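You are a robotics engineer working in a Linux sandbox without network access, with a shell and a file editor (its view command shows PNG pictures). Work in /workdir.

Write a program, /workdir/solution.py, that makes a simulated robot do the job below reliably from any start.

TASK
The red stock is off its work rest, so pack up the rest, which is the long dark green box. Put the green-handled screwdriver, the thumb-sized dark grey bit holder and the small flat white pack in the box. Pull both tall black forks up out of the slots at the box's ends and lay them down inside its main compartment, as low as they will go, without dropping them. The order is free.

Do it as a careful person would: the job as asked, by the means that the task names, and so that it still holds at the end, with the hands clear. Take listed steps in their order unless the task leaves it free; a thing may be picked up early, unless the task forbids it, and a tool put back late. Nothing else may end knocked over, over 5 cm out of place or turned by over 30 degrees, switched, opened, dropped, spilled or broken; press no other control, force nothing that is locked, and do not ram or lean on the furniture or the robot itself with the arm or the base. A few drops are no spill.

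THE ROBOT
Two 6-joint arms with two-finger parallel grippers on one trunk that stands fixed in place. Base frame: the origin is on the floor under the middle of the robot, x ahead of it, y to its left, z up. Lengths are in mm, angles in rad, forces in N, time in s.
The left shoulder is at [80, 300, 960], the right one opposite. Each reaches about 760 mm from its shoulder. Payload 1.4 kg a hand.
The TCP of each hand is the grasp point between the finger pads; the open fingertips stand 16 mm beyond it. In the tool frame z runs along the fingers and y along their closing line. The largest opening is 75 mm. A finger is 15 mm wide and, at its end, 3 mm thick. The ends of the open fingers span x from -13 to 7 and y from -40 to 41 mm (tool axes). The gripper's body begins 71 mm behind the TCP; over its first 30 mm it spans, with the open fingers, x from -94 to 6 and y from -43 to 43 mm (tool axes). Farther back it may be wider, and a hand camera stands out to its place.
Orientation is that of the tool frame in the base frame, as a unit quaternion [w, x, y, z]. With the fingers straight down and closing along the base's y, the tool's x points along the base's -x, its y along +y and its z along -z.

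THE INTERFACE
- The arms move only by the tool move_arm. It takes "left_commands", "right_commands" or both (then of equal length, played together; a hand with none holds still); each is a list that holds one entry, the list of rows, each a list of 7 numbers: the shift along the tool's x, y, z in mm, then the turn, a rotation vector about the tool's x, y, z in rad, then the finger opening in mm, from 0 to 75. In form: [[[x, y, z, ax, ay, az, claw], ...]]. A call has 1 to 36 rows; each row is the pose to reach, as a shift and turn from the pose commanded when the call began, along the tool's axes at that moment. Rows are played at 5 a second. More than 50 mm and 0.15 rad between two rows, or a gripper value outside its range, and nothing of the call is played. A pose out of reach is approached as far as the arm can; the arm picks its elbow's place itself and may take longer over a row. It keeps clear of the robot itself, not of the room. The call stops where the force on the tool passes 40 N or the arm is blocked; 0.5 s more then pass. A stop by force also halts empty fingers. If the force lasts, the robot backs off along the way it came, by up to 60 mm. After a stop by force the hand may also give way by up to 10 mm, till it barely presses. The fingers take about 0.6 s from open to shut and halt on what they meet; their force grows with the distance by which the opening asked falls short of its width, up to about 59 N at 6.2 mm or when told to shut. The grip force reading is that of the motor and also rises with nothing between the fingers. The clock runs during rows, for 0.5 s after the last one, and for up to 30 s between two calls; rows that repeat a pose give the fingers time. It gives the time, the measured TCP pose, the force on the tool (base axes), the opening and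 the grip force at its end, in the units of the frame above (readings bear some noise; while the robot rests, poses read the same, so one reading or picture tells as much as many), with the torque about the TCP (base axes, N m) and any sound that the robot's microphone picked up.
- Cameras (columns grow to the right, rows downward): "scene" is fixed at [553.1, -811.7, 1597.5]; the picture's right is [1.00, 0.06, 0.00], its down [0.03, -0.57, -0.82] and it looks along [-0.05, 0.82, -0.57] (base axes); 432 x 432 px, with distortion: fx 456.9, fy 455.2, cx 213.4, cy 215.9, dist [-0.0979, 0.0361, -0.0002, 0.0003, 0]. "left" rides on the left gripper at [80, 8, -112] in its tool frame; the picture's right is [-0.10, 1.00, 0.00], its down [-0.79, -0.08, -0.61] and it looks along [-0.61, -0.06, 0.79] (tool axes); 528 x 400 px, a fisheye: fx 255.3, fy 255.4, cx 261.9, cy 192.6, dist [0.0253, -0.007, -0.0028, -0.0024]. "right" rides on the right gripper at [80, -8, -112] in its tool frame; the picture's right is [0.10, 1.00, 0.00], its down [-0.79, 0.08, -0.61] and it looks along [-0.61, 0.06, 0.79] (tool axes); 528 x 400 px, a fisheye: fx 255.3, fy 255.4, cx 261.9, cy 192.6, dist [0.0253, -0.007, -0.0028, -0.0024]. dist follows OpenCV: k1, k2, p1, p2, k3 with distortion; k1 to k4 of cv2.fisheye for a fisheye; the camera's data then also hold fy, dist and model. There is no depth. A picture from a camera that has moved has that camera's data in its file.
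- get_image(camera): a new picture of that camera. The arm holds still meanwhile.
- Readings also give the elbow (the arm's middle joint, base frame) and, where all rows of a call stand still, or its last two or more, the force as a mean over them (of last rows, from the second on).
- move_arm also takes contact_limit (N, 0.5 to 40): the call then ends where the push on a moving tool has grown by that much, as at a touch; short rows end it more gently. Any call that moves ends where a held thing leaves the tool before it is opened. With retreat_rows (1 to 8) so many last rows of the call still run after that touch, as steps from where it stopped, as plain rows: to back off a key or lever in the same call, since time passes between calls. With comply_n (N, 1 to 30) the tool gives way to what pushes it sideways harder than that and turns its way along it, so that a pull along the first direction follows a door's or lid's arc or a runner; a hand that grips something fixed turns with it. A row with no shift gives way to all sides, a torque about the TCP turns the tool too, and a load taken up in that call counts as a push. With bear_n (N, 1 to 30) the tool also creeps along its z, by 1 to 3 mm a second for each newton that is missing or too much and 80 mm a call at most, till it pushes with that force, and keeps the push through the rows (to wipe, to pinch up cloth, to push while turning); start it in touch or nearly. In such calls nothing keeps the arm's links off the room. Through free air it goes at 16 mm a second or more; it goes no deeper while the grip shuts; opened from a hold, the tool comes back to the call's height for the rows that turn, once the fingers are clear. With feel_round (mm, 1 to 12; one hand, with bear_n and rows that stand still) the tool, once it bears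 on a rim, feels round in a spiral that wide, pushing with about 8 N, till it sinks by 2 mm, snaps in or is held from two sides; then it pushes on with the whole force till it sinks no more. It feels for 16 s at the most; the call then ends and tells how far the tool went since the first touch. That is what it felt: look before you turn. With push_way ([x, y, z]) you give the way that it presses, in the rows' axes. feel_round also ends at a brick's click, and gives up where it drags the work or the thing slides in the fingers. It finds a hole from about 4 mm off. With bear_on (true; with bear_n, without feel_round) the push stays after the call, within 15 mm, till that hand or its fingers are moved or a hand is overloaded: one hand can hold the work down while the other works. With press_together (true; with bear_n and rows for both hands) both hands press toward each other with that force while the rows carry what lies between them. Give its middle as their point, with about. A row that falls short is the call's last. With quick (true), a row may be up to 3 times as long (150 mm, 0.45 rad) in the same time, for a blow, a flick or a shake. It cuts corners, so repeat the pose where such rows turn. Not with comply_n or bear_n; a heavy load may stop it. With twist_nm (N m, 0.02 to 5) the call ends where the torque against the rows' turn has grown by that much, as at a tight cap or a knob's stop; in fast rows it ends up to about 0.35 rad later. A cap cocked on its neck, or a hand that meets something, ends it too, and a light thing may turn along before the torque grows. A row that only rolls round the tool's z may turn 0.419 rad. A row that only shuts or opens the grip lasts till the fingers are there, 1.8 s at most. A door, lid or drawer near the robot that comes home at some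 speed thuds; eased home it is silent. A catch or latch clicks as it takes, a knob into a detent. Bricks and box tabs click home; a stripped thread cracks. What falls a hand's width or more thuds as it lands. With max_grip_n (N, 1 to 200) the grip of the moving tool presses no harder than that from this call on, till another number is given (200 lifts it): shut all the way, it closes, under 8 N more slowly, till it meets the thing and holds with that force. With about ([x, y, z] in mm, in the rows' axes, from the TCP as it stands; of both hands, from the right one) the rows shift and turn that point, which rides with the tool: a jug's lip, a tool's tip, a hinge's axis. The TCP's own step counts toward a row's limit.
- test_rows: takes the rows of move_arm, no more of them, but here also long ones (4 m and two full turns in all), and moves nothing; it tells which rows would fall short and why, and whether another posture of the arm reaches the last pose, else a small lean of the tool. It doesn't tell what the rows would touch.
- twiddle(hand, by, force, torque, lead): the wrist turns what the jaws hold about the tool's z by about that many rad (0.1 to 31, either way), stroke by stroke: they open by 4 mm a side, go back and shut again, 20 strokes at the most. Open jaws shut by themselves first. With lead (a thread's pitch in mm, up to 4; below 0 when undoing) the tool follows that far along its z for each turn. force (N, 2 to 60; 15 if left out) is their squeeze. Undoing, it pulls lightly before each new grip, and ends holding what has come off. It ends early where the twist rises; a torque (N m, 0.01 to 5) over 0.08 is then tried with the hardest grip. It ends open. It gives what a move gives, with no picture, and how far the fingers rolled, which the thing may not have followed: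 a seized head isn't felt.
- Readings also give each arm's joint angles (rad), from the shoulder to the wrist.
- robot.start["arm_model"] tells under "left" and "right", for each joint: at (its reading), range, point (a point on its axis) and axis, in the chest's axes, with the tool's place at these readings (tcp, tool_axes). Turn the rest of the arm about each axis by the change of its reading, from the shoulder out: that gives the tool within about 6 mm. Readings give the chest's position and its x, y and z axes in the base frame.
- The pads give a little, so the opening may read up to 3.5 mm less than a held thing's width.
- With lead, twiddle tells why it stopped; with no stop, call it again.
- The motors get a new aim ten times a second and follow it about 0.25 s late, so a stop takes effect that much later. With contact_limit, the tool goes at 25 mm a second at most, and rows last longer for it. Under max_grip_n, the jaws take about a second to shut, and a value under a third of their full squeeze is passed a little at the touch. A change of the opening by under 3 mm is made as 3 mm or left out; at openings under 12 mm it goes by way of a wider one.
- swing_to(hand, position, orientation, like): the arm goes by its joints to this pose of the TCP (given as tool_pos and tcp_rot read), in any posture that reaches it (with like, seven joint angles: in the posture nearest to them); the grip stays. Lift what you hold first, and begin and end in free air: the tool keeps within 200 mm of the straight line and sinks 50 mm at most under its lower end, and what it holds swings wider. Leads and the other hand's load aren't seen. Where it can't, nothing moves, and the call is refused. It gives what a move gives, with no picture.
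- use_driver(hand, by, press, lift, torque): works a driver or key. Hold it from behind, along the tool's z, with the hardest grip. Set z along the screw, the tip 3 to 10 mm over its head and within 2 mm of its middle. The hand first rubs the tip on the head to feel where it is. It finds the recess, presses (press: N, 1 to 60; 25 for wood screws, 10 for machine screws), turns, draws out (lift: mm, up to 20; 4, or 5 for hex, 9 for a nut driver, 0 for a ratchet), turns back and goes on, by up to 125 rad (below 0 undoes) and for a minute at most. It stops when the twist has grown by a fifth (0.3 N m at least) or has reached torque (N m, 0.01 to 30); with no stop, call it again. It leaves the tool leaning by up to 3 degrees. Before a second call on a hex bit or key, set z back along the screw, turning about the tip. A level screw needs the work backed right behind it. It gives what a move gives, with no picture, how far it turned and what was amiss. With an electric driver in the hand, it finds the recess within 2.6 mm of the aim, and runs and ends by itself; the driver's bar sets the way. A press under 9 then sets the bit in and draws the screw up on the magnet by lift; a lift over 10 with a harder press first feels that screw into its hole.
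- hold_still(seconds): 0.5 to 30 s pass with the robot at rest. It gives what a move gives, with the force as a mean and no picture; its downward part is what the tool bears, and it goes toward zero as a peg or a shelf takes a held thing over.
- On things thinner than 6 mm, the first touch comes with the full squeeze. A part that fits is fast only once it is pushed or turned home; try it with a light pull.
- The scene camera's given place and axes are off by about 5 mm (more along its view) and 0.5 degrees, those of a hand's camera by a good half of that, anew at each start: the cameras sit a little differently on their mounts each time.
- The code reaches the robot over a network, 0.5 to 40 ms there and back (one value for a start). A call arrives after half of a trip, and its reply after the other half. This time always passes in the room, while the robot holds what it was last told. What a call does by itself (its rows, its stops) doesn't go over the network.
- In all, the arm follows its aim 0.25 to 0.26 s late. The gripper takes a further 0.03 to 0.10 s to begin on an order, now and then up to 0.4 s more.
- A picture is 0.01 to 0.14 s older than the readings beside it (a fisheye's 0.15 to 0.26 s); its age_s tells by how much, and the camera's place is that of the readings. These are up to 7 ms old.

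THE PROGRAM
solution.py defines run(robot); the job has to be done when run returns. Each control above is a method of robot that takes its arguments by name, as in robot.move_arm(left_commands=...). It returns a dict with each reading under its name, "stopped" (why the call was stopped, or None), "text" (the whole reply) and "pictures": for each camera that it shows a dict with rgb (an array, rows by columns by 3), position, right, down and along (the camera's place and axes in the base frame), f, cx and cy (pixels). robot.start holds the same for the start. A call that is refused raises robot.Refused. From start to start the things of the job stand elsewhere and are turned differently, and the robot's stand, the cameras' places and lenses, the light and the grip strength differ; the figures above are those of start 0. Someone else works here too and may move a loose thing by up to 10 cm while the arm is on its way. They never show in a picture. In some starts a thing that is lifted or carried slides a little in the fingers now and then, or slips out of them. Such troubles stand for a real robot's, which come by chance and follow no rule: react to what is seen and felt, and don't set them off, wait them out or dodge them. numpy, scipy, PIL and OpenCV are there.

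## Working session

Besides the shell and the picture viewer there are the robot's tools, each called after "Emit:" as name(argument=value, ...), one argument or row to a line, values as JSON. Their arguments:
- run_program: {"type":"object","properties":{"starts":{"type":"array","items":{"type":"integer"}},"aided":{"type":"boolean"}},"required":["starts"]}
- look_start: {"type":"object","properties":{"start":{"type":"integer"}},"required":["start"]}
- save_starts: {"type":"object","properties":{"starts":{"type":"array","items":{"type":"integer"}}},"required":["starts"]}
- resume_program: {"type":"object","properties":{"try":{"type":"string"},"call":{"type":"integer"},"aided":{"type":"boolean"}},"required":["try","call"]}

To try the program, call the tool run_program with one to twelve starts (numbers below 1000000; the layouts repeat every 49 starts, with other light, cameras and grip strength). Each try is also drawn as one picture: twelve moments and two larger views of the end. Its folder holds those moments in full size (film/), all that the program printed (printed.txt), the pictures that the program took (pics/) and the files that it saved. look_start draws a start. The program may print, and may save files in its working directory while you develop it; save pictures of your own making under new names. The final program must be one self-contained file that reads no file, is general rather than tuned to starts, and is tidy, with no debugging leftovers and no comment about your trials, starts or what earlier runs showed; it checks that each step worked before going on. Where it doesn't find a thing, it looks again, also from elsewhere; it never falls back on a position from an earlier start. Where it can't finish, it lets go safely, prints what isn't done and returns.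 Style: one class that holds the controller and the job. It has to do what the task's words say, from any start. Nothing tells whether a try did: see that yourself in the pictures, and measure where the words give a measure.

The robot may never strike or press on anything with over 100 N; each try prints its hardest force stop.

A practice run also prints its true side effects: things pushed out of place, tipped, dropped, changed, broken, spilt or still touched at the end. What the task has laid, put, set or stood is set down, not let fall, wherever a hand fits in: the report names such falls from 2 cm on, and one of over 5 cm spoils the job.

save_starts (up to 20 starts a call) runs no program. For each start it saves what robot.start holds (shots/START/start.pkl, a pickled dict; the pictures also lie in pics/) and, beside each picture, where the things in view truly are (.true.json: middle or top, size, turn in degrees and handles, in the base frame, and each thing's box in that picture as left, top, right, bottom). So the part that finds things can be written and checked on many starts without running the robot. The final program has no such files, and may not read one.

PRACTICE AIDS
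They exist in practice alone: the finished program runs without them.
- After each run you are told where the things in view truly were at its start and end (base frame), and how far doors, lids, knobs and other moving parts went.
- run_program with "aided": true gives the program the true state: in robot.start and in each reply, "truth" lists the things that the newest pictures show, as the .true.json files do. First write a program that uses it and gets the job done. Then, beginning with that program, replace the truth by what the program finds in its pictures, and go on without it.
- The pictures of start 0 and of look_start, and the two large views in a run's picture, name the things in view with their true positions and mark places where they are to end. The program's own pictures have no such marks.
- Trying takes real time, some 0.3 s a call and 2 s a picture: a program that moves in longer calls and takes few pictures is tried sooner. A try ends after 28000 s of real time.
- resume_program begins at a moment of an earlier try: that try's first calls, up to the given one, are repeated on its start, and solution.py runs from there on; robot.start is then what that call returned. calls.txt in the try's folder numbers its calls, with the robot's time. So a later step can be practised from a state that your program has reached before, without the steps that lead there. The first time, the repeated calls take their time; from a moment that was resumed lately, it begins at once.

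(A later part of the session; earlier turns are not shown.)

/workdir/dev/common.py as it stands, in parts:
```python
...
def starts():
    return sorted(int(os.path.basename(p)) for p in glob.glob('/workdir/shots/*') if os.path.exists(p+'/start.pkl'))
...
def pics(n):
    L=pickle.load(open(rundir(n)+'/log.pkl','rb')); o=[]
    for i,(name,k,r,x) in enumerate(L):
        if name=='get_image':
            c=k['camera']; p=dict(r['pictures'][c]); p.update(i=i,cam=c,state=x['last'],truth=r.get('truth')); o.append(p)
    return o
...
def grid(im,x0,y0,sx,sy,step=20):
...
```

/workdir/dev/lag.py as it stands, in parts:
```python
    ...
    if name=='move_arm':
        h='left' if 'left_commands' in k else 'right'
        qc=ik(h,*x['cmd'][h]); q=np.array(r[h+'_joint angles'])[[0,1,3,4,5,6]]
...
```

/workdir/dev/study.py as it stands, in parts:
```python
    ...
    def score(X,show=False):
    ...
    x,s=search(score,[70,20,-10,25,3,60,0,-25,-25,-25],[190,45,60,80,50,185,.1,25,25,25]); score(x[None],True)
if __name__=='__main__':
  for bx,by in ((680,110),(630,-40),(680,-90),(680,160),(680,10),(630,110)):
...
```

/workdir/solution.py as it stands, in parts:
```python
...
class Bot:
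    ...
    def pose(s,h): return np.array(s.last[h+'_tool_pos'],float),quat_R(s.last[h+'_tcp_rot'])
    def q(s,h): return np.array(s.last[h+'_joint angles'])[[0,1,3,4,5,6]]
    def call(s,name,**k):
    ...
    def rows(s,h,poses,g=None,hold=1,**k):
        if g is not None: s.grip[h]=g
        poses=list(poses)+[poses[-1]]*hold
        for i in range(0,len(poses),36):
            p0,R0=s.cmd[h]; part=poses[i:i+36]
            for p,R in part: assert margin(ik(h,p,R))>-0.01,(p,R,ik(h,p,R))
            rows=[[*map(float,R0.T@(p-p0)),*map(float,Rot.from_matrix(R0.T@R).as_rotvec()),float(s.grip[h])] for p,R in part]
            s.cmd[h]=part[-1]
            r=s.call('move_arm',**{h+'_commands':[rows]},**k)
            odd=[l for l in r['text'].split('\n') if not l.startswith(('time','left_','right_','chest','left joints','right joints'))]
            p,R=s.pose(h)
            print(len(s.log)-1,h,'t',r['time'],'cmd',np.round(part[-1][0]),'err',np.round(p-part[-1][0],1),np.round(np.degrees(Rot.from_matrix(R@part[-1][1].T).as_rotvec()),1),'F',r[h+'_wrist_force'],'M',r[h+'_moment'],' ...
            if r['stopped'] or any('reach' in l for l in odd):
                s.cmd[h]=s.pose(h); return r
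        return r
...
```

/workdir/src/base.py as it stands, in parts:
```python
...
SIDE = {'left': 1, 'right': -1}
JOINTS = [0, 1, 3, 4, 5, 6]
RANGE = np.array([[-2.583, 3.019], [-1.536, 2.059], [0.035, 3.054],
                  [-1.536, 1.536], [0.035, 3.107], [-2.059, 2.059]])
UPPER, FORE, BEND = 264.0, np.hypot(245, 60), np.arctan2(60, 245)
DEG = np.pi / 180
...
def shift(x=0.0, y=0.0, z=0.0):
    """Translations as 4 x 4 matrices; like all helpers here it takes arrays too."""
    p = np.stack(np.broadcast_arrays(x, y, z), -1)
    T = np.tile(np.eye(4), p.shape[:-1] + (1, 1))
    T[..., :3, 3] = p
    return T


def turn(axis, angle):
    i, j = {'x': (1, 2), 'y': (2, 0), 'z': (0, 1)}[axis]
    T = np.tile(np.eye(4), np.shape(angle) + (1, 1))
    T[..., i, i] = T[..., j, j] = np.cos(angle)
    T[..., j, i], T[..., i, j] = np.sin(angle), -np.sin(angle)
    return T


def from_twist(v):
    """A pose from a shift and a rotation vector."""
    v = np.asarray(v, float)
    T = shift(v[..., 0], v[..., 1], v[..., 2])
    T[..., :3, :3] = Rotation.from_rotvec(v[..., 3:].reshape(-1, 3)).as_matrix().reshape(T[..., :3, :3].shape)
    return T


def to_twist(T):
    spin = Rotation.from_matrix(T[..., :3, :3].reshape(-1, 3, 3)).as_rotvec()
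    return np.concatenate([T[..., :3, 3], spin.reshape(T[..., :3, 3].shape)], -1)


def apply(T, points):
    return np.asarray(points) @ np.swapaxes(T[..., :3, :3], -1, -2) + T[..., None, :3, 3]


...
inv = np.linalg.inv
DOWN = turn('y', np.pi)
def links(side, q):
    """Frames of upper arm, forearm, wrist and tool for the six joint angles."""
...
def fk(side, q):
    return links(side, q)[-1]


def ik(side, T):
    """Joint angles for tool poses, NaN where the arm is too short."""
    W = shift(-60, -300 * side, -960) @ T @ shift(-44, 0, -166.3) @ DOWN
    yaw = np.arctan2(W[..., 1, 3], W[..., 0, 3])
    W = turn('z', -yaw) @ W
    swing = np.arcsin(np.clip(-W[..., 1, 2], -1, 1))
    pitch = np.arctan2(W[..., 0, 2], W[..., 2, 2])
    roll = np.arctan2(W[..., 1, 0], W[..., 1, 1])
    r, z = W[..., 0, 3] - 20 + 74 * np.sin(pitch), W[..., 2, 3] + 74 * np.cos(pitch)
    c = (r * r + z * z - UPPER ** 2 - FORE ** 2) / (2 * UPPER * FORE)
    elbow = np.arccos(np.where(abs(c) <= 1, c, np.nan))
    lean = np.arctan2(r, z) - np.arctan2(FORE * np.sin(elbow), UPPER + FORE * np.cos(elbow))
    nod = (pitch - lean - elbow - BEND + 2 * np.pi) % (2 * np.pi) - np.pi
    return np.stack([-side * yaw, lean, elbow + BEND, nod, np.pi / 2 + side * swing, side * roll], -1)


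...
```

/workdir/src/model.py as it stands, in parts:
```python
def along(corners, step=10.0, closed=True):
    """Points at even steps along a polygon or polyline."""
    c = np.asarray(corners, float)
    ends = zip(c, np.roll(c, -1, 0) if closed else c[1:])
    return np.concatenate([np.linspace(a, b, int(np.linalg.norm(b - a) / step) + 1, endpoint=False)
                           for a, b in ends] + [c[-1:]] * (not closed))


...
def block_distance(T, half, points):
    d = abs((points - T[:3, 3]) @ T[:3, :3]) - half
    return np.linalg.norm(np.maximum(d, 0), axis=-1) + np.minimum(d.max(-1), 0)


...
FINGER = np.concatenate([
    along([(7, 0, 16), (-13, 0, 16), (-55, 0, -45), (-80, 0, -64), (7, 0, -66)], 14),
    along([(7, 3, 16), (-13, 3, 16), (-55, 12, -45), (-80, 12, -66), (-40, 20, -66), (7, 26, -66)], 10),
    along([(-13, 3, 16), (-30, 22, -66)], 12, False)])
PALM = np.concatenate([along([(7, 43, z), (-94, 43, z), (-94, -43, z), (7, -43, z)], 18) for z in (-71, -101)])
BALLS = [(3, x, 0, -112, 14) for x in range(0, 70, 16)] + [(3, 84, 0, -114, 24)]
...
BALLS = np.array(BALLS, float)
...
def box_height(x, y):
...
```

```bash
cd /workdir/src; python3 - <<'E'
s=open('base.py').read()
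s=s.replace('''    """Joint angles for tool poses, NaN where the arm is too short."""''','''    """Joint angles for tool poses; where the arm is too short, the elbow comes out overstretched."""''')
s=s.replace('''    elbow = np.arccos(np.where(abs(c) <= 1, c, np.nan))
''','''    elbow = np.arccos(np.clip(c, -1, 1)) - np.sqrt(np.maximum(c - 1, 0))
''')
s+='''

def between(A, B, count):
    """Poses on the straight way from A to B, both included."""
    t = np.linspace(0, 1, count).reshape((-1,) + (1,) * (np.broadcast(A, B).ndim - 1))
    return A @ from_twist(t * to_twist(inv(A) @ B))


def search(score, low, high, size=240, rounds=14):
    """The parameters within bounds that score best, by differential evolution, and their score."""
    rng = np.random.default_rng(0)
    low, high = np.array(low, float), np.array(high, float)
    tried = rng.uniform(low, high, (4 * size, len(low)))
    scores = score(tried)
    for _ in range(rounds):
        keep = np.argsort(-scores)[:size // 8]
        tried, scores = tried[keep], scores[keep]
        a, b, c = (tried[rng.integers(n, size=size)] for n in (len(keep) // 2, len(keep), len(keep)))
        new = np.clip(a + 0.8 * (b - c) + rng.normal(size=a.shape) * (high - low) / 100, low, high)
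        tried, scores = np.r_[tried, new], np.r_[scores, score(new)]
    return tried[scores.argmax()], scores.max()
'''
open('base.py','w').write(s)
E
cat > ctrl.py <<'E'


class Trouble(Exception):
    """A step did not work."""


class Packer:
    """Calibrates the arms on what the hands see, then packs the rest."""

    def __init__(self, robot):
        self.robot, self.state = robot, robot.start
        self.error = {hand: np.zeros(12) for hand in SIDE}  # joint offsets, then the camera's offset on its mount
        self.opening = {hand: 75.0 for hand in SIDE}
        self.load = {hand: np.zeros((0, 3)) for hand in SIDE}  # points of the held thing, in the tool frame
        self.box = np.eye(4)
        self.blocks = {}  # obstacles by name: pose in the box frame and half sizes
        self.field = None
        self.views = []

    # Moving

    def call(self, name, **arguments):
        reply = getattr(self.robot, name)(**arguments)
        if 'time' in reply:
            self.state = reply
        return reply

    def reading(self, hand):
        return np.array(self.state[hand + '_joint angles'])[JOINTS]

    def joints(self, hand):
        return self.reading(hand) + self.error[hand][:6]

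    def pose(self, hand):
        return fk(SIDE[hand], self.joints(hand))

    def width(self, hand):
        return self.state[hand + '_grip_width']

    def play(self, hand, path, opening=None, pace=30.0, rest=1, **limits):
        """Follows true tool poses at `pace` mm a row, easing in and out. Tells whether it ran to the end.

        Rows count from where the tool is read to be, so the lag that friction leaves is carried along."""
        side = SIDE[hand]
        path = fk(side, ik(side, np.concatenate([self.pose(hand)[None], path])) - self.error[hand][:6])
        steps = to_twist(inv(path[:-1]) @ path[1:])
        lengths = np.maximum(np.linalg.norm(steps[:, :3], axis=1), 300 * np.linalg.norm(steps[:, 3:], axis=1))
        marks = np.r_[0, np.cumsum(lengths + 1e-6)]
        first, last = self.opening[hand], self.opening[hand] if opening is None else opening
        count = int(np.ceil(1.3 * marks[-1] / pace))
        t = np.minimum(np.arange(1, count + rest + 1) / count, 1)
        t -= 0.3 * np.sin(2 * np.pi * t) / (2 * np.pi)
        at = np.minimum(np.interp(t * marks[-1], marks, np.arange(len(marks))), len(steps) - 1e-9)
        poses = path[at.astype(int)] @ from_twist(steps[at.astype(int)] * (at % 1)[:, None])
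        openings = np.clip(first + t * (last - first), 0, 75)
        origin = path[0]
        for part in np.array_split(np.arange(len(poses)), (len(poses) + 35) // 36):
            rows = np.c_[to_twist(inv(origin) @ poses[part]), openings[part]]
            reply = self.call('move_arm', **{hand + '_commands': [rows.tolist()]}, **limits)
            origin, self.opening[hand] = poses[part[-1]], openings[part[-1]]
            if reply['stopped'] or 'out of reach' in reply['text']:
                return False
        return True

    def line(self, hand, target, **options):
        return self.play(hand, between(self.pose(hand), target, 12)[1:], **options)

    def settle(self, hand, target, within=1.5):
        """Takes up the lag of the soft joints."""
        for _ in range(4):
            miss = to_twist(inv(self.pose(hand)) @ target)
            if np.linalg.norm(miss[:3]) < within and np.linalg.norm(miss[3:]) < within * DEG:
                return
            self.line(hand, target, pace=8)

    def grip(self, hand, opening, **limits):
        self.opening[hand] = opening
        self.call('move_arm', **{hand + '_commands': [[[0.0] * 6 + [float(opening)]] * 3]}, **limits)
        return self.width(hand)

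    def go(self, hand, target, room=20.0, pace=40.0):
        """Goes round all obstacles to a pose in free air."""
        for _ in range(3):
            way = self.route(hand, self.joints(hand), ik(SIDE[hand], target), room)
            if self.play(hand, fk(SIDE[hand], way), pace=pace):
                return
            self.check_hold(hand)
        raise Trouble(f'the {hand} arm does not get through')

    def check_hold(self, hand):
        if len(self.load[hand]) and self.width(hand) < 4:
            self.load[hand] = self.load[hand][:0]
            raise Trouble('it slipped out of the fingers')

    def park(self, hand):
        self.go(hand, fk(SIDE[hand], PARKED))

    # Keeping clear

    def map_box(self, contents=0.0):
        """Distances from the box and from its contents, given as a height map, on a grid."""
        heights = np.maximum(box_height(*np.moveaxis(GRID, -1, 0)), contents)
        solid = CELL * np.arange(76) < heights[..., None]
        cells = ndimage.distance_transform_edt(~solid) - ndimage.distance_transform_edt(solid) + solid - 0.5
        self.field = (CELL * cells).astype(np.float32)

    def distance(self, points, skip=()):
        """How far points of the box frame are from all obstacles but the blocks named."""
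        cell = (points - [*GRID[0, 0], 0]) / CELL
        inside = np.clip(cell, 0, np.array(self.field.shape) - 1)
        d = ndimage.map_coordinates(self.field, np.moveaxis(inside, -1, 0), order=1)
        d = np.hypot(np.maximum(d, 0), CELL * np.linalg.norm(cell - inside, axis=-1)) + np.minimum(d, 0)
        for name, block in self.blocks.items():
            if name not in skip:
                d = np.minimum(d, block_distance(*block, points))
        return d

    def balls(self, hand, q):
        """Middles of the balls that cover the arm, the wrist and the camera."""
        frames = np.stack(links(SIDE[hand], q), -3)[..., BALLS[:, 0].astype(int), :, :]
        return apply(frames, BALLS[:, None, 1:4])[..., 0, :]

    def slack(self, hand, q):
        """Degrees that the tightest joint has left; an almost straight elbow counts as its limit."""
        left = np.minimum(q - RANGE[:, 0], RANGE[:, 1] - q) - abs(self.error[hand][:6]) * [1, 1, 0, 1, 1, 1]
        return np.minimum(left.min(-1), q[..., 2] - max(self.error[hand][2], 0) - BEND - 14 * DEG) / DEG

    def room(self, hand, T, opening, load=None, skip=()):
        """Clearance of the arm, and of its load, at tool poses, and the slack of its joints."""
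        q = ik(SIDE[hand], T)
        finger = FINGER + [0, opening / 2, 0]
        points = np.concatenate([PALM, finger, finger * [1, -1, 1]] + ([] if load is None else [load]))
        to_box = inv(self.box)
        hand_room = self.distance(apply(to_box @ T, points), skip).min(-1)
        arm_room = (self.distance(apply(to_box, self.balls(hand, q)), skip) - BALLS[:, 4]).min(-1)
        return np.minimum(hand_room, arm_room), self.slack(hand, q)

    def route(self, hand, start, goal, room):
        """Joint angles along a short way that keeps clear of the things and of the robot itself."""
        other = 'left' if hand == 'right' else 'right'
        others = self.balls(other, self.joints(other))
        own, load = BALLS[:, 0] < 2, self.load[hand]
        opening = self.width(hand)

        def clearance(q):
            T, balls = fk(SIDE[hand], q), self.balls(hand, q)
            outer = np.concatenate([apply(T, np.r_[PALM[::6], [[0, 0, 16]], load[::3]]), balls[:, BALLS[:, 0] == 3]], 1)
            to_own = np.linalg.norm(outer[:, :, None] - balls[:, None, own], axis=-1) - BALLS[own, 4]
            to_other = np.linalg.norm(outer[:, :, None] - others, axis=-1) - BALLS[:, 4] - 40
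            return np.min([self.room(hand, T, opening, load)[0], to_own.min((1, 2)), to_other.min((1, 2)),
                           outer[..., 0].min(1) - 120], 0)

        def length(a, b):
            return np.linalg.norm((b - a) * [450, 450, 400, 250, 200, 120], axis=-1)

        ends = clearance(np.array([start, goal])) - 2

        def leg(a, b):
            q = np.linspace(a, b, int(length(a, b) / 12) + 2)
            need = np.minimum(room, np.minimum(ends[0] + 0.15 * length(q, start), ends[1] + 0.15 * length(q, goal)))
            free = all((clearance(q[k]) >= need[k]).all() for k in (slice(None, None, 5), slice(None)))
            return q[1:] if free else None

        direct = leg(start, goal)
        if direct is not None:
            return direct
        rng = np.random.default_rng(0)
        vias = start + rng.random((1500, 1)) * (goal - start)
        vias += rng.random((1500, 1)) * rng.normal([0, -0.5, 0, 0, 0, 0], [0.4, 0.4, 0.5, 0.5, 0.3, 0.5], (1500, 6))
        vias = vias[self.slack(hand, vias) > 4]
        vias = vias[clearance(vias) > room]
        reached = [[], []]
        for via in vias[np.argsort(length(start, vias) + length(vias, goal))][:300]:
            out, back = leg(start, via), leg(via, goal)
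            if out is not None and back is not None:
                return np.r_[out, back]
            reached = [known + [via] * (way is not None) for known, way in zip(reached, (out, back))]
        for a, b in itertools.product(reached[0][::3][:12], reached[1][::3][:12]):
            if leg(a, b) is not None:
                return np.r_[leg(start, a), leg(a, b), leg(b, goal)]
        raise Trouble(f'there is no free way for the {hand} arm')
E
cat >> model.py <<'E'

CELL = 2.5
GRID = np.stack(np.meshgrid(np.arange(-200, 200, CELL), np.arange(-370, 370, CELL), indexing='ij'), -1)
PARKED = np.array([-25, -25, 85, 80, 90, 0]) * DEG
SLOTS = {'wide fork': shift(-2, 253, 50), 'narrow fork': shift(-2, -260, 50)}
E
cat > ../dev/debug.py <<'E'


import pickle, time, traceback
np.set_printoptions(precision=1, suppress=True, linewidth=200)


class Debug(Packer):
    def __init__(self, robot):
        self.log = [('start', {}, robot.start, None)]
        self.clock = time.time()
        self.notes = {}
        super().__init__(robot)

    def call(self, name, **arguments):
        reply = super().call(name, **arguments)
        self.log.append((name, arguments, reply, dict(last={a: b for a, b in self.state.items() if a not in ('pictures', 'truth')},
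                        error={h: e.copy() for h, e in self.error.items()}, box=self.box.copy(), blocks=dict(self.blocks))))
        head = '%3d %4.0fs' % (len(self.log) - 1, time.time() - self.clock)
        if name == 'move_arm':
            h = 'left' if 'left_commands' in arguments else 'right'
            odd = [l for l in reply['text'].split('\n') if not l.startswith(('time', 'left_', 'right_', 'chest', 'left joints', 'right joints'))]
            print(head, h[0], 'n', len(arguments[h + '_commands'][0]), 'at', (inv(self.box) @ self.pose(h))[:3, 3], 'q', np.round(self.joints(h) / DEG), 'F', reply[h + '_wrist_force'],
                  'w', reply[h + '_grip_width'], reply[h + '_grip_force'], reply['stopped'] or '', odd or '')
        else:
            print(head, name, arguments)
        return reply

    def note(self, name, *values):
        self.notes.setdefault(name, []).append((len(self.log) - 1,) + values)
        print('   #', name, *values)

    def truth(self, name):
        for _, _, reply, _ in self.log[::-1]:
            for t in reply.get('truth') or []:
                if name in t['name']:
                    return t

    def dump(self):
        pickle.dump(self.log, open('log.pkl', 'wb'))
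        pickle.dump(self.notes, open('notes.pkl', 'wb'))
E
cat > ../dev/exp1.py <<'E'


def aim(side, x, y, z, pitch, swing, roll):
    yaw = np.arctan2(y - 300 * side, x - 60)
    return shift(x, y, z) @ turn('z', yaw) @ turn('y', -pitch * DEG) @ turn('x', side * swing * DEG) @ turn('z', side * roll * DEG) @ DOWN


def run(robot):
    p = Debug(robot)
    try:
        bx, by, _ = p.truth('range box')['centre']
        p.box = shift(bx, by, 900); p.map_box()
        p.blocks = {n: (T @ shift(z=116), np.array([56, 12.5, 116])) for n, T in SLOTS.items()}
        p.blocks.update(strip=(shift(-220), np.array([85, 400, 55])), left=(shift(0, 700), np.array([300, 350, 100])), right=(shift(0, -750), np.array([300, 350, 100])))
        for h, s in SIDE.items():
            T = p.pose(h); p.line(h, shift(-15, 0, max(1010 - T[2, 3], 0)) @ T); p.park(h)
        for h, s in SIDE.items():
            for a in [(330, 260, 1030, 10, 0, 0), (380, 200, 1100, 35, 0, 85), (380, 200, 1100, 35, 0, -85), (430, 30, 1120, 40, 20, 0), (400, 350, 1150, 60, -35, 0)]:
                p.go(h, aim(s, a[0], a[1] * s, *a[2:]), room=45); p.call('hold_still', seconds=0.7); p.call('get_image', camera=h)
            for dx, dy, z, pitch, swing, roll in [(-70, 90, 1110, 50, 0, 90), (-70, 90, 1110, 50, 0, -90), (-90, 0, 1110, 52, 0, 110), (-90, 0, 1110, 52, 0, -110), (-160, 257, 1120, 70, 0, 0),(-200, 120, 1200, 60, 0, 100)]:
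                for extra in range(0, 40, 3):
                    T = aim(s, bx + dx - extra, by + dy * s, z, pitch + extra / 2, swing, roll)
                    c, m = p.room(h, T, 75)
                    if m > 6: break
                print(dx, dy, extra, c, m)
                if m > 6 and c > 40:
                    p.go(h, T, room=40); p.call('hold_still', seconds=0.7); p.call('get_image', camera=h)
            p.park(h)
        p.call('get_image', camera='scene')
    except Exception:
        traceback.print_exc()
    p.dump()
E
cat > ../dev/mock.py <<'E'
"""kinematic stand-in for the robot: checks rows, plays them exactly"""
import sys; sys.path.insert(0,'/workdir/src'); sys.path.insert(0,'/workdir/dev')
from base import *
from common import load
class Mock:
    class Refused(Exception): pass
    def __init__(s,n):
        d,T=load(n); s.start=dict(d,truth=list(T.values())); s.st={k:v for k,v in d.items() if k!='pictures'}
    def reply(s): return dict(s.st,stopped=None,text='time')
    def hold_still(s,**k): return s.reply()
    def get_image(s,camera): return dict(pictures={camera:s.start['pictures'][camera]},text='taken')
    def move_arm(s,**k):
        h='left' if 'left_commands' in k else 'right'; R=np.array(k[h+'_commands'][0]); assert len(R)<=36
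        T=fk(SIDE[h],np.array(s.st[h+'_joint angles'])[JOINTS])@from_twist(np.r_[np.zeros((1,6)),R[:,:6]])
        d=to_twist(inv(T[:-1])@T[1:]); assert np.linalg.norm(d[:,:3],axis=1).max()<50 and np.linalg.norm(d[:,3:],axis=1).max()<.15,d
        q=ik(SIDE[h],T); assert (q>RANGE[:,0]).all() and (q<RANGE[:,1]).all() and (q[:,2]>BEND).all(),q/DEG
        s.st[h+'_joint angles']=list(np.insert(q[-1],2,0)); s.st[h+'_grip_width']=max(R[-1,6],20); return s.reply()
if __name__=='__main__':
    g={}; exec(compile(open('/workdir/solution.py').read(),'/workdir/solution.py','exec'),g)
    import os; os.chdir('/tmp')
    for n in sys.argv[1:]: g['run'](Mock(int(n)))
E
cat base.py model.py ctrl.py ../dev/debug.py ../dev/exp1.py > ../solution.py; cd ../dev; python3 - <<'E'
from common import *
import collections
d=collections.defaultdict(list)
for s in starts(): d[tuple(load(s)[1]['green range box']['centre'][:2])].append(s)
for k,v in d.items(): print(k,v)
E
time python3 mock.py 14 | grep -v -e hold_still -e get_im | cut -c1-110
```

```text
(630.0, -40.0) [0, 5, 10, 13, 21, 22, 28, 36, 38, 42, 43, 49, 62]
(680.0, 160.0) [1, 9, 16, 32, 50]
(630.0, 60.0) [3, 6, 7, 19, 52]
(630.0, 110.0) [4, 34, 44]
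(680.0, 110.0) [8, 12, 14, 17, 18, 20, 25, 26, 27, 30, 31, 33, 35, 41, 45, 46, 47, 48, 63, 67]
(680.0, -90.0) [11, 15, 23, 24, 29, 39]
(680.0, 10.0) [37, 40]
  1    1s l n 7 at [-398.3  455.5  110. ] q [-45.  23.  69.  86.  91. -45.] F [0.0, -0.3, 0.0] w 75.0 0.0  
  2    1s l n 10 at [-428.4  279.3  261.4] q [-25. -25.  85.  80.  90.  -0.] F [0.0, -0.3, 0.0] w 75.0 0.0  
  3    1s r n 7 at [-386.6 -410.1  110. ] q [ 0.  1. 97. 82. 90. -0.] F [-0.2, -0.4, 0.6] w 75.0 0.0  
  4    1s r n 9 at [-428.4 -499.3  261.4] q [-25. -25.  85.  80.  90.   0.] F [-0.2, -0.4, 0.6] w 75.0 0.0  
  5    1s l n 9 at [-350.  150.  130.] q [ 8.  2. 91. 78. 90.  0.] F [0.0, -0.3, 0.0] w 75.0 0.0  
  8    1s l n 15 at [-300.   90.  200.] q [  7. -12.  97.  60.  84.  77.] F [0.0, -0.3, 0.0] w 75.0 0.0  
 11    1s l n 30 at [-300.   90.  200.] q [ 28. -12.  97.  60.  96. -77.] F [0.0, -0.3, 0.0] w 75.0 0.0  
 14    1s l n 14 at [-250.  -80.  220.] q [ 44.  25.  48.  70. 115.   7.] F [0.0, -0.3, 0.0] w 75.0 0.0  
 17    1s l n 13 at [-280.  240.  250.] q [-29. -10.  94.  48.  38. -17.] F [0.0, -0.3, 0.0] w 75.0 0.0  
-70 90 0 57.785696107307395 31.72102346285365
 20    1s l n 16 at [-70.  90. 210.] q [ 4. 26. 63. 42. 86. 86.] F [0.0, -0.3, 0.0] w 75.0 0.0  
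-70 90 0 67.61239624023438 31.72102346285365
 23    1s l n 32 at [-70.  90. 210.] q [ 16.  26.  63.  42.  94. -86.] F [0.0, -0.3, 0.0] w 75.0 0.0  
-90 0 0 58.072025299072266 11.418126473599525
 26    2s l n 35 at [-90.  -0. 210.] q [ 14.  22.  73.  34.  86. 107.] F [0.0, -0.3, 0.0] w 75.0 0.0  
-90 0 0 57.7053337097168 11.418126473599525
 29    2s l n 20 at [-123.     8.2  203. ] q [21. 19. 71. 33. 90. -7.] F [0.0, -0.3, 0.0] w 75.0 0.0  
 30    2s l n 19 at [-90.   0. 210.] q [  25.   22.   73.   34.   94. -107.] F [0.0, -0.3, 0.0] w 75.0 0.0  
-160 257 0 77.0779793289501 72.02534029022564
 33    2s l n 23 at [-160.  257.  220.] q [ -8.  -4. 103.  11.  90.  -0.] F [0.0, -0.3, 0.0] w 75.0 0.0  
-200 120 0 120.80199959824523 22.429065118690204
 36    2s l n 18 at [-200.  120.  300.] q [ 1. -8. 90. 38. 82. 96.] F [0.0, -0.3, 0.0] w 75.0 0.0  
 39    2s l n 16 at [-428.4  279.3  261.4] q [-25. -25.  85.  80.  90.   0.] F [0.0, -0.3, 0.0] w 75.0 0.0  
 40    2s r n 9 at [-350. -370.  130.] q [ 8.  2. 91. 78. 90.  0.] F [-0.2, -0.4, 0.6] w 75.0 0.0  
 43    2s r n 15 at [-300. -310.  200.] q [  7. -12.  97.  60.  84.  77.] F [-0.2, -0.4, 0.6] w 75.0 0.0  
 46    2s r n 30 at [-300. -310.  200.] q [ 28. -12.  97.  60.  96. -77.] F [-0.2, -0.4, 0.6] w 75.0 0.0  
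 49    2s r n 14 at [-250. -140.  220.] q [ 44.  25.  48.  70. 115.   7.] F [-0.2, -0.4, 0.6] w 75.0 0.0  
 52    2s r n 13 at [-280. -460.  250.] q [-29. -10.  94.  48.  38. -17.] F [-0.2, -0.4, 0.6] w 75.0 0.0  
-70 90 9 52.256707066636395 8.803296534707847
 55    5s r n 17 at [-79. -90. 210.] q [26. 44. 37. 45. 86. 87.] F [-0.2, -0.4, 0.6] w 75.0 0.0  
-70 90 9 45.41056166112388 8.803296534707815
 58    5s r n 32 at [-79. -90. 210.] q [ 36.  44.  37.  45.  94. -87.] F [-0.2, -0.4, 0.6] w 75.0 0.0  
-90 0 12 54.53169631958008 9.501142263832774
 61    5s r n 35 at [-102.   -0.  210.] q [ 34.  47.  37.  38.  86. 108.] F [-0.2, -0.4, 0.6] w 75.0 0.0  
-90 0 12 54.339622497558594 9.501142263832868
 64    6s r n 20 at [-129.4  -16.   204.4] q [39. 44. 35. 37. 90. -7.] F [-0.2, -0.4, 0.6] w 75.0 0.0  
 65    6s r n 19 at [-102.   -0.  210.] q [  43.   47.   37.   38.   94. -108.] F [-0.2, -0.4, 0.6] w 75.0 0.0
-160 257 0 72.69569581996232 71.0051832041598
 68    6s r n 22 at [-160. -257.  220.] q [18.  1. 99. 11. 90. -0.] F [-0.2, -0.4, 0.6] w 75.0 0.0  
-200 120 0 120.67372361204224 21.391888080967167
 71    6s r n 18 at [-200. -120.  300.] q [28. 10. 72. 38. 84. 97.] F [-0.2, -0.4, 0.6] w 75.0 0.0  
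 74    6s r n 17 at [-428.4 -499.3  261.4] q [-25. -25.  85.  80.  90.   0.] F [-0.2, -0.4, 0.6] w 75.0 0.0  
real	0m6.816s
user	0m6.485s
sys	0m0.352s
```

Emit:
run_program(
  starts=[14,5,11],
  aided=true,
)

```text
start 14: the program ran to its end; ended at 161 s after 75 calls; force stops 0; side effects: none; picture: runs/009_start14/film.png
truly, at the start (base frame, mm): green hex driver middle [421.0, 286.0, 911.0], turned -90.0 degrees; green range box middle [680.0, 110.0, 957.0], turned -90.0 degrees; grey bit holder middle [479.0, -9.0, 926.0], turned 80.0 degrees; white patch pack middle [493.0, -143.0, 925.0], turned 45.0 degrees; narrow rest fork middle [678.0, -150.0, 1065.0], turned -90.0 degrees; wide rest fork middle [678.0, 363.0, 1059.0], turned -90.0 degrees; yellow rag middle [490.0, 565.0, 946.0], its own corners [[479.0, 496.0, 933.0], [476.0, 615.0, 902.0], [509.0, 614.0, 901.0], [538.0, 538.0, 972.0]], 42% lying open; bore solvent bottle middle [500.0, 550.0, 940.0], turned -90.0 degrees; top tool unit drawer middle [612.0, 515.0, 779.0], slid to 0.0 (shut 0.0, open 475.0); job card middle [672.0, 680.0, 900.0], its own corners [[631.0, 741.0, 900.0], [637.0, 615.0, 900.0], [713.0, 619.0, 900.0], [707.0, 745.0, 900.0]], 100% lying open; right counter cupboard door middle [414.0, -382.0, 511.0], turned to 0.0 degrees (shut 0.0, open 108.0); steel parts tray middle [700.0, -370.0, 909.0], turned -94.0 degrees; second tool unit drawer middle [612.0, 515.0, 635.0], slid to 0.0 (shut 0.0, open 475.0)
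truly, at the end (base frame, mm): green hex driver middle [421.0, 286.0, 911.0], turned -90.0 degrees; green range box middle [680.0, 110.0, 957.0], turned -90.0 degrees; grey bit holder middle [479.0, -9.0, 926.0], turned 80.0 degrees; white patch pack middle [493.0, -143.0, 925.0], turned 45.0 degrees; narrow rest fork middle [678.0, -150.0, 1065.0], turned -90.0 degrees; wide rest fork middle [678.0, 363.0, 1059.0], turned -90.0 degrees; yellow rag middle [490.0, 565.0, 946.0], its own corners [[479.0, 496.0, 933.0], [476.0, 615.0, 902.0], [509.0, 614.0, 901.0], [538.0, 538.0, 972.0]], 42% lying open; bore solvent bottle middle [500.0, 550.0, 940.0], turned -90.0 degrees
truly, parts that move: top tool unit drawer slides from 0 (shut) to 475 (open) mm: 0 at the start, 0 to 0 on the way, 0 at the end; right counter cupboard door turns from 0 (shut) to 108 (open) degrees: 0 at the start, 0 to 0 on the way, 0 at the end; second tool unit drawer slides from 0 (shut) to 475 (open) mm: 0 at the start, 0 to 0 on the way, 0 at the end; oil spray button slides from 0 (shut) to 3 (open) mm: -0 at the start, -0 to -0 on the way, -0 at the end
 1.] F [1.0, -0.7, 2.4] w 75.0 0.0  
 41   75s hold_still {'seconds': 0.7}
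 42   76s get_image {'camera': 'right'}
 43   78s r n 15 at [-299.3 -308.7  194.9] q [  7. -11.  96.  61.  84.  76.] F [2.0, 0.5, 0.9] w 75.0 0.1  
 44   79s hold_still {'seconds': 0.7}
 45   80s get_image {'camera': 'right'}
 46   85s r n 30 at [-299.5 -310.6  200.9] q [ 27. -12.  96.  61.  96. -76.] F [2.3, 0.3, 2.2] w 75.0 0.1  
 47   85s hold_still {'seconds': 0.7}
 48   86s get_image {'camera': 'right'}
 49   88s r n 14 at [-252.  -140.3  222.9] q [ 45.  24.  49.  68. 115.   6.] F [-2.6, -3.8, -3.8] w 75.0 0.1  
 50   89s hold_still {'seconds': 0.7}
 51   90s get_image {'camera': 'right'}
 52   91s r n 13 at [-281.4 -459.4  247.9] q [-29. -11.  94.  48.  39. -17.] F [2.1, 0.8, 1.2] w 75.0 0.0  
 53   92s hold_still {'seconds': 0.7}
 54   93s get_image {'camera': 'right'}
-70 90 9 52.256707066636395 8.803296534707847
 55   99s r n 17 at [-81.1 -89.8 220.6] q [25. 43. 37. 44. 85. 87.] F [-11.8, -5.3, -6.8] w 75.0 0.0  
 56  100s hold_still {'seconds': 0.7}
 57  101s get_image {'camera': 'right'}
-70 90 9 45.41056166112388 8.803296534707815
 58  104s r n 32 at [-78.9 -90.2 204.3] q [ 36.  45.  36.  46.  94. -87.] F [-4.0, -3.3, -3.4] w 75.0 0.0  
 59  105s hold_still {'seconds': 0.7}
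 60  106s get_image {'camera': 'right'}
-90 0 12 54.53169631958008 9.501142263832774
 61  110s r n 35 at [-103.6    0.9  217.2] q [ 34.  47.  37.  38.  87. 107.] F [-4.2, -1.7, -0.7] w 75.0 0.0  
 62  111s hold_still {'seconds': 0.7}
 63  112s get_image {'camera': 'right'}
-90 0 12 54.339622497558594 9.501142263832868
 64  115s r n 20 at [-122.9  -18.2  185.8] q [39. 46. 35. 38. 90. -7.] F [6.5, 5.5, 2.5] w 75.0 0.1  
 65  118s r n 19 at [-100.6   -0.3  203.9] q [  43.   48.   36.   39.   94. -107.] F [-0.1, -0.4, 0.6] w 75.0 0.1  
 66  118s hold_still {'seconds': 0.7}
 67  119s get_image {'camera': 'right'}
-160 257 0 72.69569581996232 71.0051832041598
 68  123s r n 22 at [-158.8 -254.2  215.8] q [19.  1. 98. 11. 90. -1.] F [3.0, 0.8, 1.7] w 75.0 0.2  
 69  123s hold_still {'seconds': 0.7}
 70  124s get_image {'camera': 'right'}
-200 120 0 120.67372361204224 21.391888080967167
 71  127s r n 18 at [-199.7 -125.7  306.9] q [27.  9. 72. 37. 84. 96.] F [0.1, -0.2, 0.1] w 75.0 0.1  
 72  128s hold_still {'seconds': 0.7}
 73  129s get_image {'camera': 'right'}
 74  132s r n 17 at [-425.  -497.5  262.1] q [-24. -24.  84.  80.  90.   0.] F [2.0, 1.0, 1.9] w 75.0 0.1  
 75  133s get_image {'camera': 'scene'}

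start 5: the program ran to its end; ended at 145 s after 72 calls; force stops 0; side effects: none; picture: runs/009_start5/film.png
truly, at the start (base frame, mm): green hex driver middle [371.0, 136.0, 911.0], turned -90.0 degrees; green range box middle [630.0, -40.0, 957.0], turned -90.0 degrees; grey bit holder middle [423.0, 31.0, 926.0], turned 115.0 degrees; white patch pack middle [373.0, -184.0, 925.0], turned -1.0 degrees; narrow rest fork middle [628.0, -300.0, 1065.0], turned -90.0 degrees; wide rest fork middle [628.0, 213.0, 1059.0], turned -90.0 degrees; yellow rag middle [440.0, 415.0, 946.0], its own corners [[429.0, 346.0, 933.0], [426.0, 465.0, 902.0], [459.0, 464.0, 901.0], [488.0, 388.0, 972.0]], 42% lying open; bore solvent bottle middle [450.0, 400.0, 940.0], turned -90.0 degrees; top tool unit drawer middle [562.0, 365.0, 779.0], slid to 0.0 (shut 0.0, open 475.0); gun oil spray can middle [634.0, 76.0, 942.0], turned -3.0 degrees; job card middle [622.0, 530.0, 900.0], its own corners [[581.0, 591.0, 900.0], [587.0, 465.0, 900.0], [663.0, 469.0, 900.0], [657.0, 595.0, 900.0]], 100% lying open; steel parts tray middle [650.0, -520.0, 909.0], turned -94.0 degrees
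truly, at the end (base frame, mm): green hex driver middle [371.0, 136.0, 911.0], turned -90.0 degrees; green range box middle [630.0, -40.0, 957.0], turned -90.0 degrees; grey bit holder middle [423.0, 31.0, 926.0], turned 115.0 degrees; white patch pack middle [373.0, -184.0, 925.0], turned -1.0 degrees; narrow rest fork middle [628.0, -300.0, 1065.0], turned -90.0 degrees; wide rest fork middle [628.0, 213.0, 1059.0], turned -90.0 degrees; yellow rag middle [440.0, 415.0, 946.0], its own corners [[429.0, 346.0, 933.0], [426.0, 465.0, 902.0], [459.0, 464.0, 901.0], [488.0, 388.0, 972.0]], 42% lying open; bore solvent bottle middle [450.0, 400.0, 940.0], turned -90.0 degrees
truly, parts that move: top tool unit drawer slides from 0 (shut) to 475 (open) mm: 0 at the start, 0 to 0 on the way, 0 at the end; oil spray button slides from 0 (shut) to 3 (open) mm: -0 at the start, -0 to -0 on the way, -0 at the end
9, -0.6, -0.1] w 75.0 0.0  
 38   68s hold_still {'seconds': 0.7}
 39   69s get_image {'camera': 'right'}
 40   71s r n 15 at [-250.3 -158.6  196.2] q [  8. -11.  97.  61.  85.  76.] F [2.3, 0.4, 1.4] w 75.0 0.0  
 41   71s hold_still {'seconds': 0.7}
 42   72s get_image {'camera': 'right'}
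 43   77s r n 30 at [-249.  -160.3  200. ] q [ 27. -12.  97.  60.  96. -76.] F [0.9, -0.2, 2.1] w 75.0 0.1  
 44   78s hold_still {'seconds': 0.7}
 45   79s get_image {'camera': 'right'}
 46   81s r n 14 at [-202.2    9.   223.7] q [ 45.  24.  49.  69. 115.   6.] F [-2.8, -4.7, -3.5] w 75.0 0.0  
 47   82s hold_still {'seconds': 0.7}
 48   83s get_image {'camera': 'right'}
 49   85s r n 13 at [-229.1 -308.7  247.8] q [-29. -10.  94.  49.  39. -17.] F [1.6, -1.5, 2.2] w 75.0 0.1  
 50   86s hold_still {'seconds': 0.7}
 51   87s get_image {'camera': 'right'}
-70 90 0 58.99946414166727 32.009261649678265
 52   90s r n 15 at [-75.  -90.5 213.1] q [12. 16. 75. 38. 85. 85.] F [-5.0, -1.0, -3.1] w 75.0 0.1  
 53   91s hold_still {'seconds': 0.7}
 54   92s get_image {'camera': 'right'}
-70 90 0 60.0411389893371 32.009261649678265
 55   99s r n 32 at [-66.8 -90.  212.8] q [ 25.  18.  73.  38.  95. -85.] F [-1.7, -1.6, -1.5] w 75.0 0.1  
 56  100s hold_still {'seconds': 0.7}
 57  101s get_image {'camera': 'right'}
-90 0 0 58.31875991821289 11.563333774464407
 58  105s r n 34 at [-90.5   2.7 207.6] q [ 23.  18.  78.  33.  86. 105.] F [0.1, 0.8, -0.2] w 75.0 0.0  
 59  106s hold_still {'seconds': 0.7}
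 60  107s get_image {'camera': 'right'}
-90 0 0 57.95890808105469 11.563333774464407
 61  111s r n 20 at [-119.6  -14.   191.7] q [29. 16. 76. 32. 90. -6.] F [-0.6, -1.4, -3.1] w 75.0 0.1  
 62  114s r n 19 at [-89.   -4.3 215.8] q [  34.   17.   78.   32.   94. -106.] F [0.5, -0.2, 1.2] w 75.0 0.1  
 63  115s hold_still {'seconds': 0.7}
 64  116s get_image {'camera': 'right'}
-160 257 0 77.99235722805705 62.23621733786232
 65  119s r n 23 at [-158.8 -253.7  216.5] q [  1. -15. 112.  14.  91.  -1.] F [3.5, 0.1, 2.1] w 75.0 0.1  
 66  119s hold_still {'seconds': 0.7}
 67  120s get_image {'camera': 'right'}
-200 120 0 120.73617910205877 22.969607948470724
 68  123s r n 18 at [-198.  -123.2  298. ] q [ 10. -15.  96.  38.  81.  95.] F [0.2, -1.1, -2.7] w 75.0 0.0  
 69  124s hold_still {'seconds': 0.7}
 70  124s get_image {'camera': 'right'}
 71  126s r n 15 at [-377.4 -347.5  262.7] q [-25. -24.  84.  81.  89.  -0.] F [0.6, 2.8, -5.6] w 75.0 0.0  
 72  126s get_image {'camera': 'scene'}

start 11: the program ran to its end; ended at 163 s after 75 calls; force stops 0; side effects: none; picture: runs/009_start11/film.png
truly, at the start (base frame, mm): green hex driver middle [421.0, 86.0, 911.0], turned -90.0 degrees; green range box middle [680.0, -90.0, 957.0], turned -90.0 degrees; grey bit holder middle [444.0, 8.0, 926.0], turned 32.0 degrees; white patch pack middle [416.0, -195.0, 925.0], turned 172.0 degrees; narrow rest fork middle [678.0, -350.0, 1065.0], turned -90.0 degrees; wide rest fork middle [678.0, 163.0, 1059.0], turned -90.0 degrees; yellow rag middle [490.0, 365.0, 946.0], its own corners [[479.0, 296.0, 933.0], [476.0, 415.0, 902.0], [509.0, 414.0, 901.0], [538.0, 338.0, 972.0]], 42% lying open; bore solvent bottle middle [500.0, 350.0, 940.0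], turned -90.0 degrees; top tool unit drawer middle [612.0, 315.0, 779.0], slid to 0.0 (shut 0.0, open 475.0); second tool unit drawer middle [612.0, 315.0, 635.0], slid to 0.0 (shut 0.0, open 475.0); left counter cupboard door middle [414.0, -186.0, 511.0], turned to 0.0 degrees (shut 0.0, open 108.0); job card middle [672.0, 480.0, 900.0], its own corners [[631.0, 541.0, 900.0], [637.0, 415.0, 900.0], [713.0, 419.0, 900.0], [707.0, 545.0, 900.0]], 100% lying open; white degreaser can middle [698.0, -93.0, 938.0], turned -64.0 degrees
truly, at the end (base frame, mm): green hex driver middle [421.0, 86.0, 911.0], turned -90.0 degrees; green range box middle [680.0, -90.0, 957.0], turned -90.0 degrees; grey bit holder middle [444.0, 8.0, 926.0], turned 32.0 degrees; white patch pack middle [416.0, -195.0, 925.0], turned 172.0 degrees; narrow rest fork middle [678.0, -350.0, 1065.0], turned -90.0 degrees; wide rest fork middle [678.0, 163.0, 1059.0], turned -90.0 degrees; yellow rag middle [490.0, 365.0, 946.0], its own corners [[479.0, 296.0, 933.0], [476.0, 415.0, 902.0], [509.0, 414.0, 901.0], [538.0, 338.0, 972.0]], 42% lying open; bore solvent bottle middle [500.0, 350.0, 940.0], turned -90.0 degrees
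truly, parts that move: top tool unit drawer slides from 0 (shut) to 475 (open) mm: 0 at the start, 0 to 0 on the way, 0 at the end; second tool unit drawer slides from 0 (shut) to 475 (open) mm: 0 at the start, 0 to 0 on the way, 0 at the end; left counter cupboard door turns from 0 (shut) to 108 (open) degrees: 0 at the start, 0 to 0 on the way, 0 at the end; oil spray button slides from 0 (shut) to 3 (open) mm: -0 at the start, -0 to -0 on the way, -0 at the end
 F [-3.8, -2.0, -2.0] w 75.0 0.0  
 41   84s hold_still {'seconds': 0.7}
 42   85s get_image {'camera': 'right'}
 43   87s r n 15 at [-298.9 -109.9  194.3] q [  7. -11.  97.  61.  85.  76.] F [1.8, 0.9, 3.3] w 75.0 0.1  
 44   88s hold_still {'seconds': 0.7}
 45   88s get_image {'camera': 'right'}
 46   92s r n 30 at [-299.3 -109.7  199.8] q [ 27. -12.  97.  60.  95. -76.] F [-1.9, -1.8, -2.9] w 75.0 0.1  
 47   93s hold_still {'seconds': 0.7}
 48   94s get_image {'camera': 'right'}
 49   98s r n 14 at [-253.9   61.3  224.2] q [ 45.  25.  48.  70. 115.   7.] F [-2.7, -4.6, -5.5] w 75.0 0.1  
 50   98s hold_still {'seconds': 0.7}
 51  100s get_image {'camera': 'right'}
 52  102s r n 13 at [-278.5 -261.4  247. ] q [-29. -10.  94.  48.  39. -17.] F [2.6, -1.3, 1.7] w 75.0 0.1  
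 53  102s hold_still {'seconds': 0.7}
 54  103s get_image {'camera': 'right'}
-70 90 0 62.97441404393372 31.687361707261317
 55  105s r n 16 at [-76.1 -87.  215.5] q [ 7. 25. 62. 42. 85. 86.] F [-5.8, -1.9, -3.7] w 75.0 0.0  
 56  106s hold_still {'seconds': 0.7}
 57  107s get_image {'camera': 'right'}
-70 90 0 67.44824981689453 31.687361707261317
 58  111s r n 32 at [-68.4 -91.5 211.8] q [ 18.  27.  61.  42.  94. -86.] F [-1.7, -2.3, -1.3] w 75.0 0.1  
 59  112s hold_still {'seconds': 0.7}
 60  113s get_image {'camera': 'right'}
-90 0 0 58.11521911621094 11.36164826286868
 61  119s r n 34 at [-88.4   1.6 206. ] q [ 16.  24.  70.  34.  86. 106.] F [1.1, 1.3, 0.7] w 75.0 0.1  
 62  120s hold_still {'seconds': 0.7}
 63  121s get_image {'camera': 'right'}
-90 0 0 57.74910354614258 11.361648262868693
 64  124s r n 20 at [-120.4   -9.9  193.9] q [22. 22. 68. 34. 90. -7.] F [-4.0, -1.0, -3.7] w 75.0 0.0  
 65  126s r n 19 at [-90.7  -1.8 215.9] q [  27.   23.   70.   34.   94. -106.] F [1.3, -0.1, 1.5] w 75.0 0.1  
 66  126s hold_still {'seconds': 0.7}
 67  127s get_image {'camera': 'right'}
-160 257 0 77.28808020366947 71.5326548308992
 68  131s r n 23 at [-158.8 -254.9  216.5] q [ -5.  -4. 103.  12.  91.  -1.] F [2.7, 0.7, 2.5] w 75.0 0.1  
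 69  132s hold_still {'seconds': 0.7}
 70  133s get_image {'camera': 'right'}
-200 120 0 120.78596876143038 22.37010363789586
 71  136s r n 18 at [-198.5 -123.   296.4] q [ 3. -8. 91. 37. 82. 96.] F [1.6, -1.4, -1.2] w 75.0 0.0  
 72  136s hold_still {'seconds': 0.7}
 73  137s get_image {'camera': 'right'}
 74  139s r n 16 at [-427.3 -297.1  263.3] q [-25. -25.  84.  80.  89.   0.] F [0.4, 1.0, -0.7] w 75.0 0.1  
 75  139s get_image {'camera': 'scene'}
```

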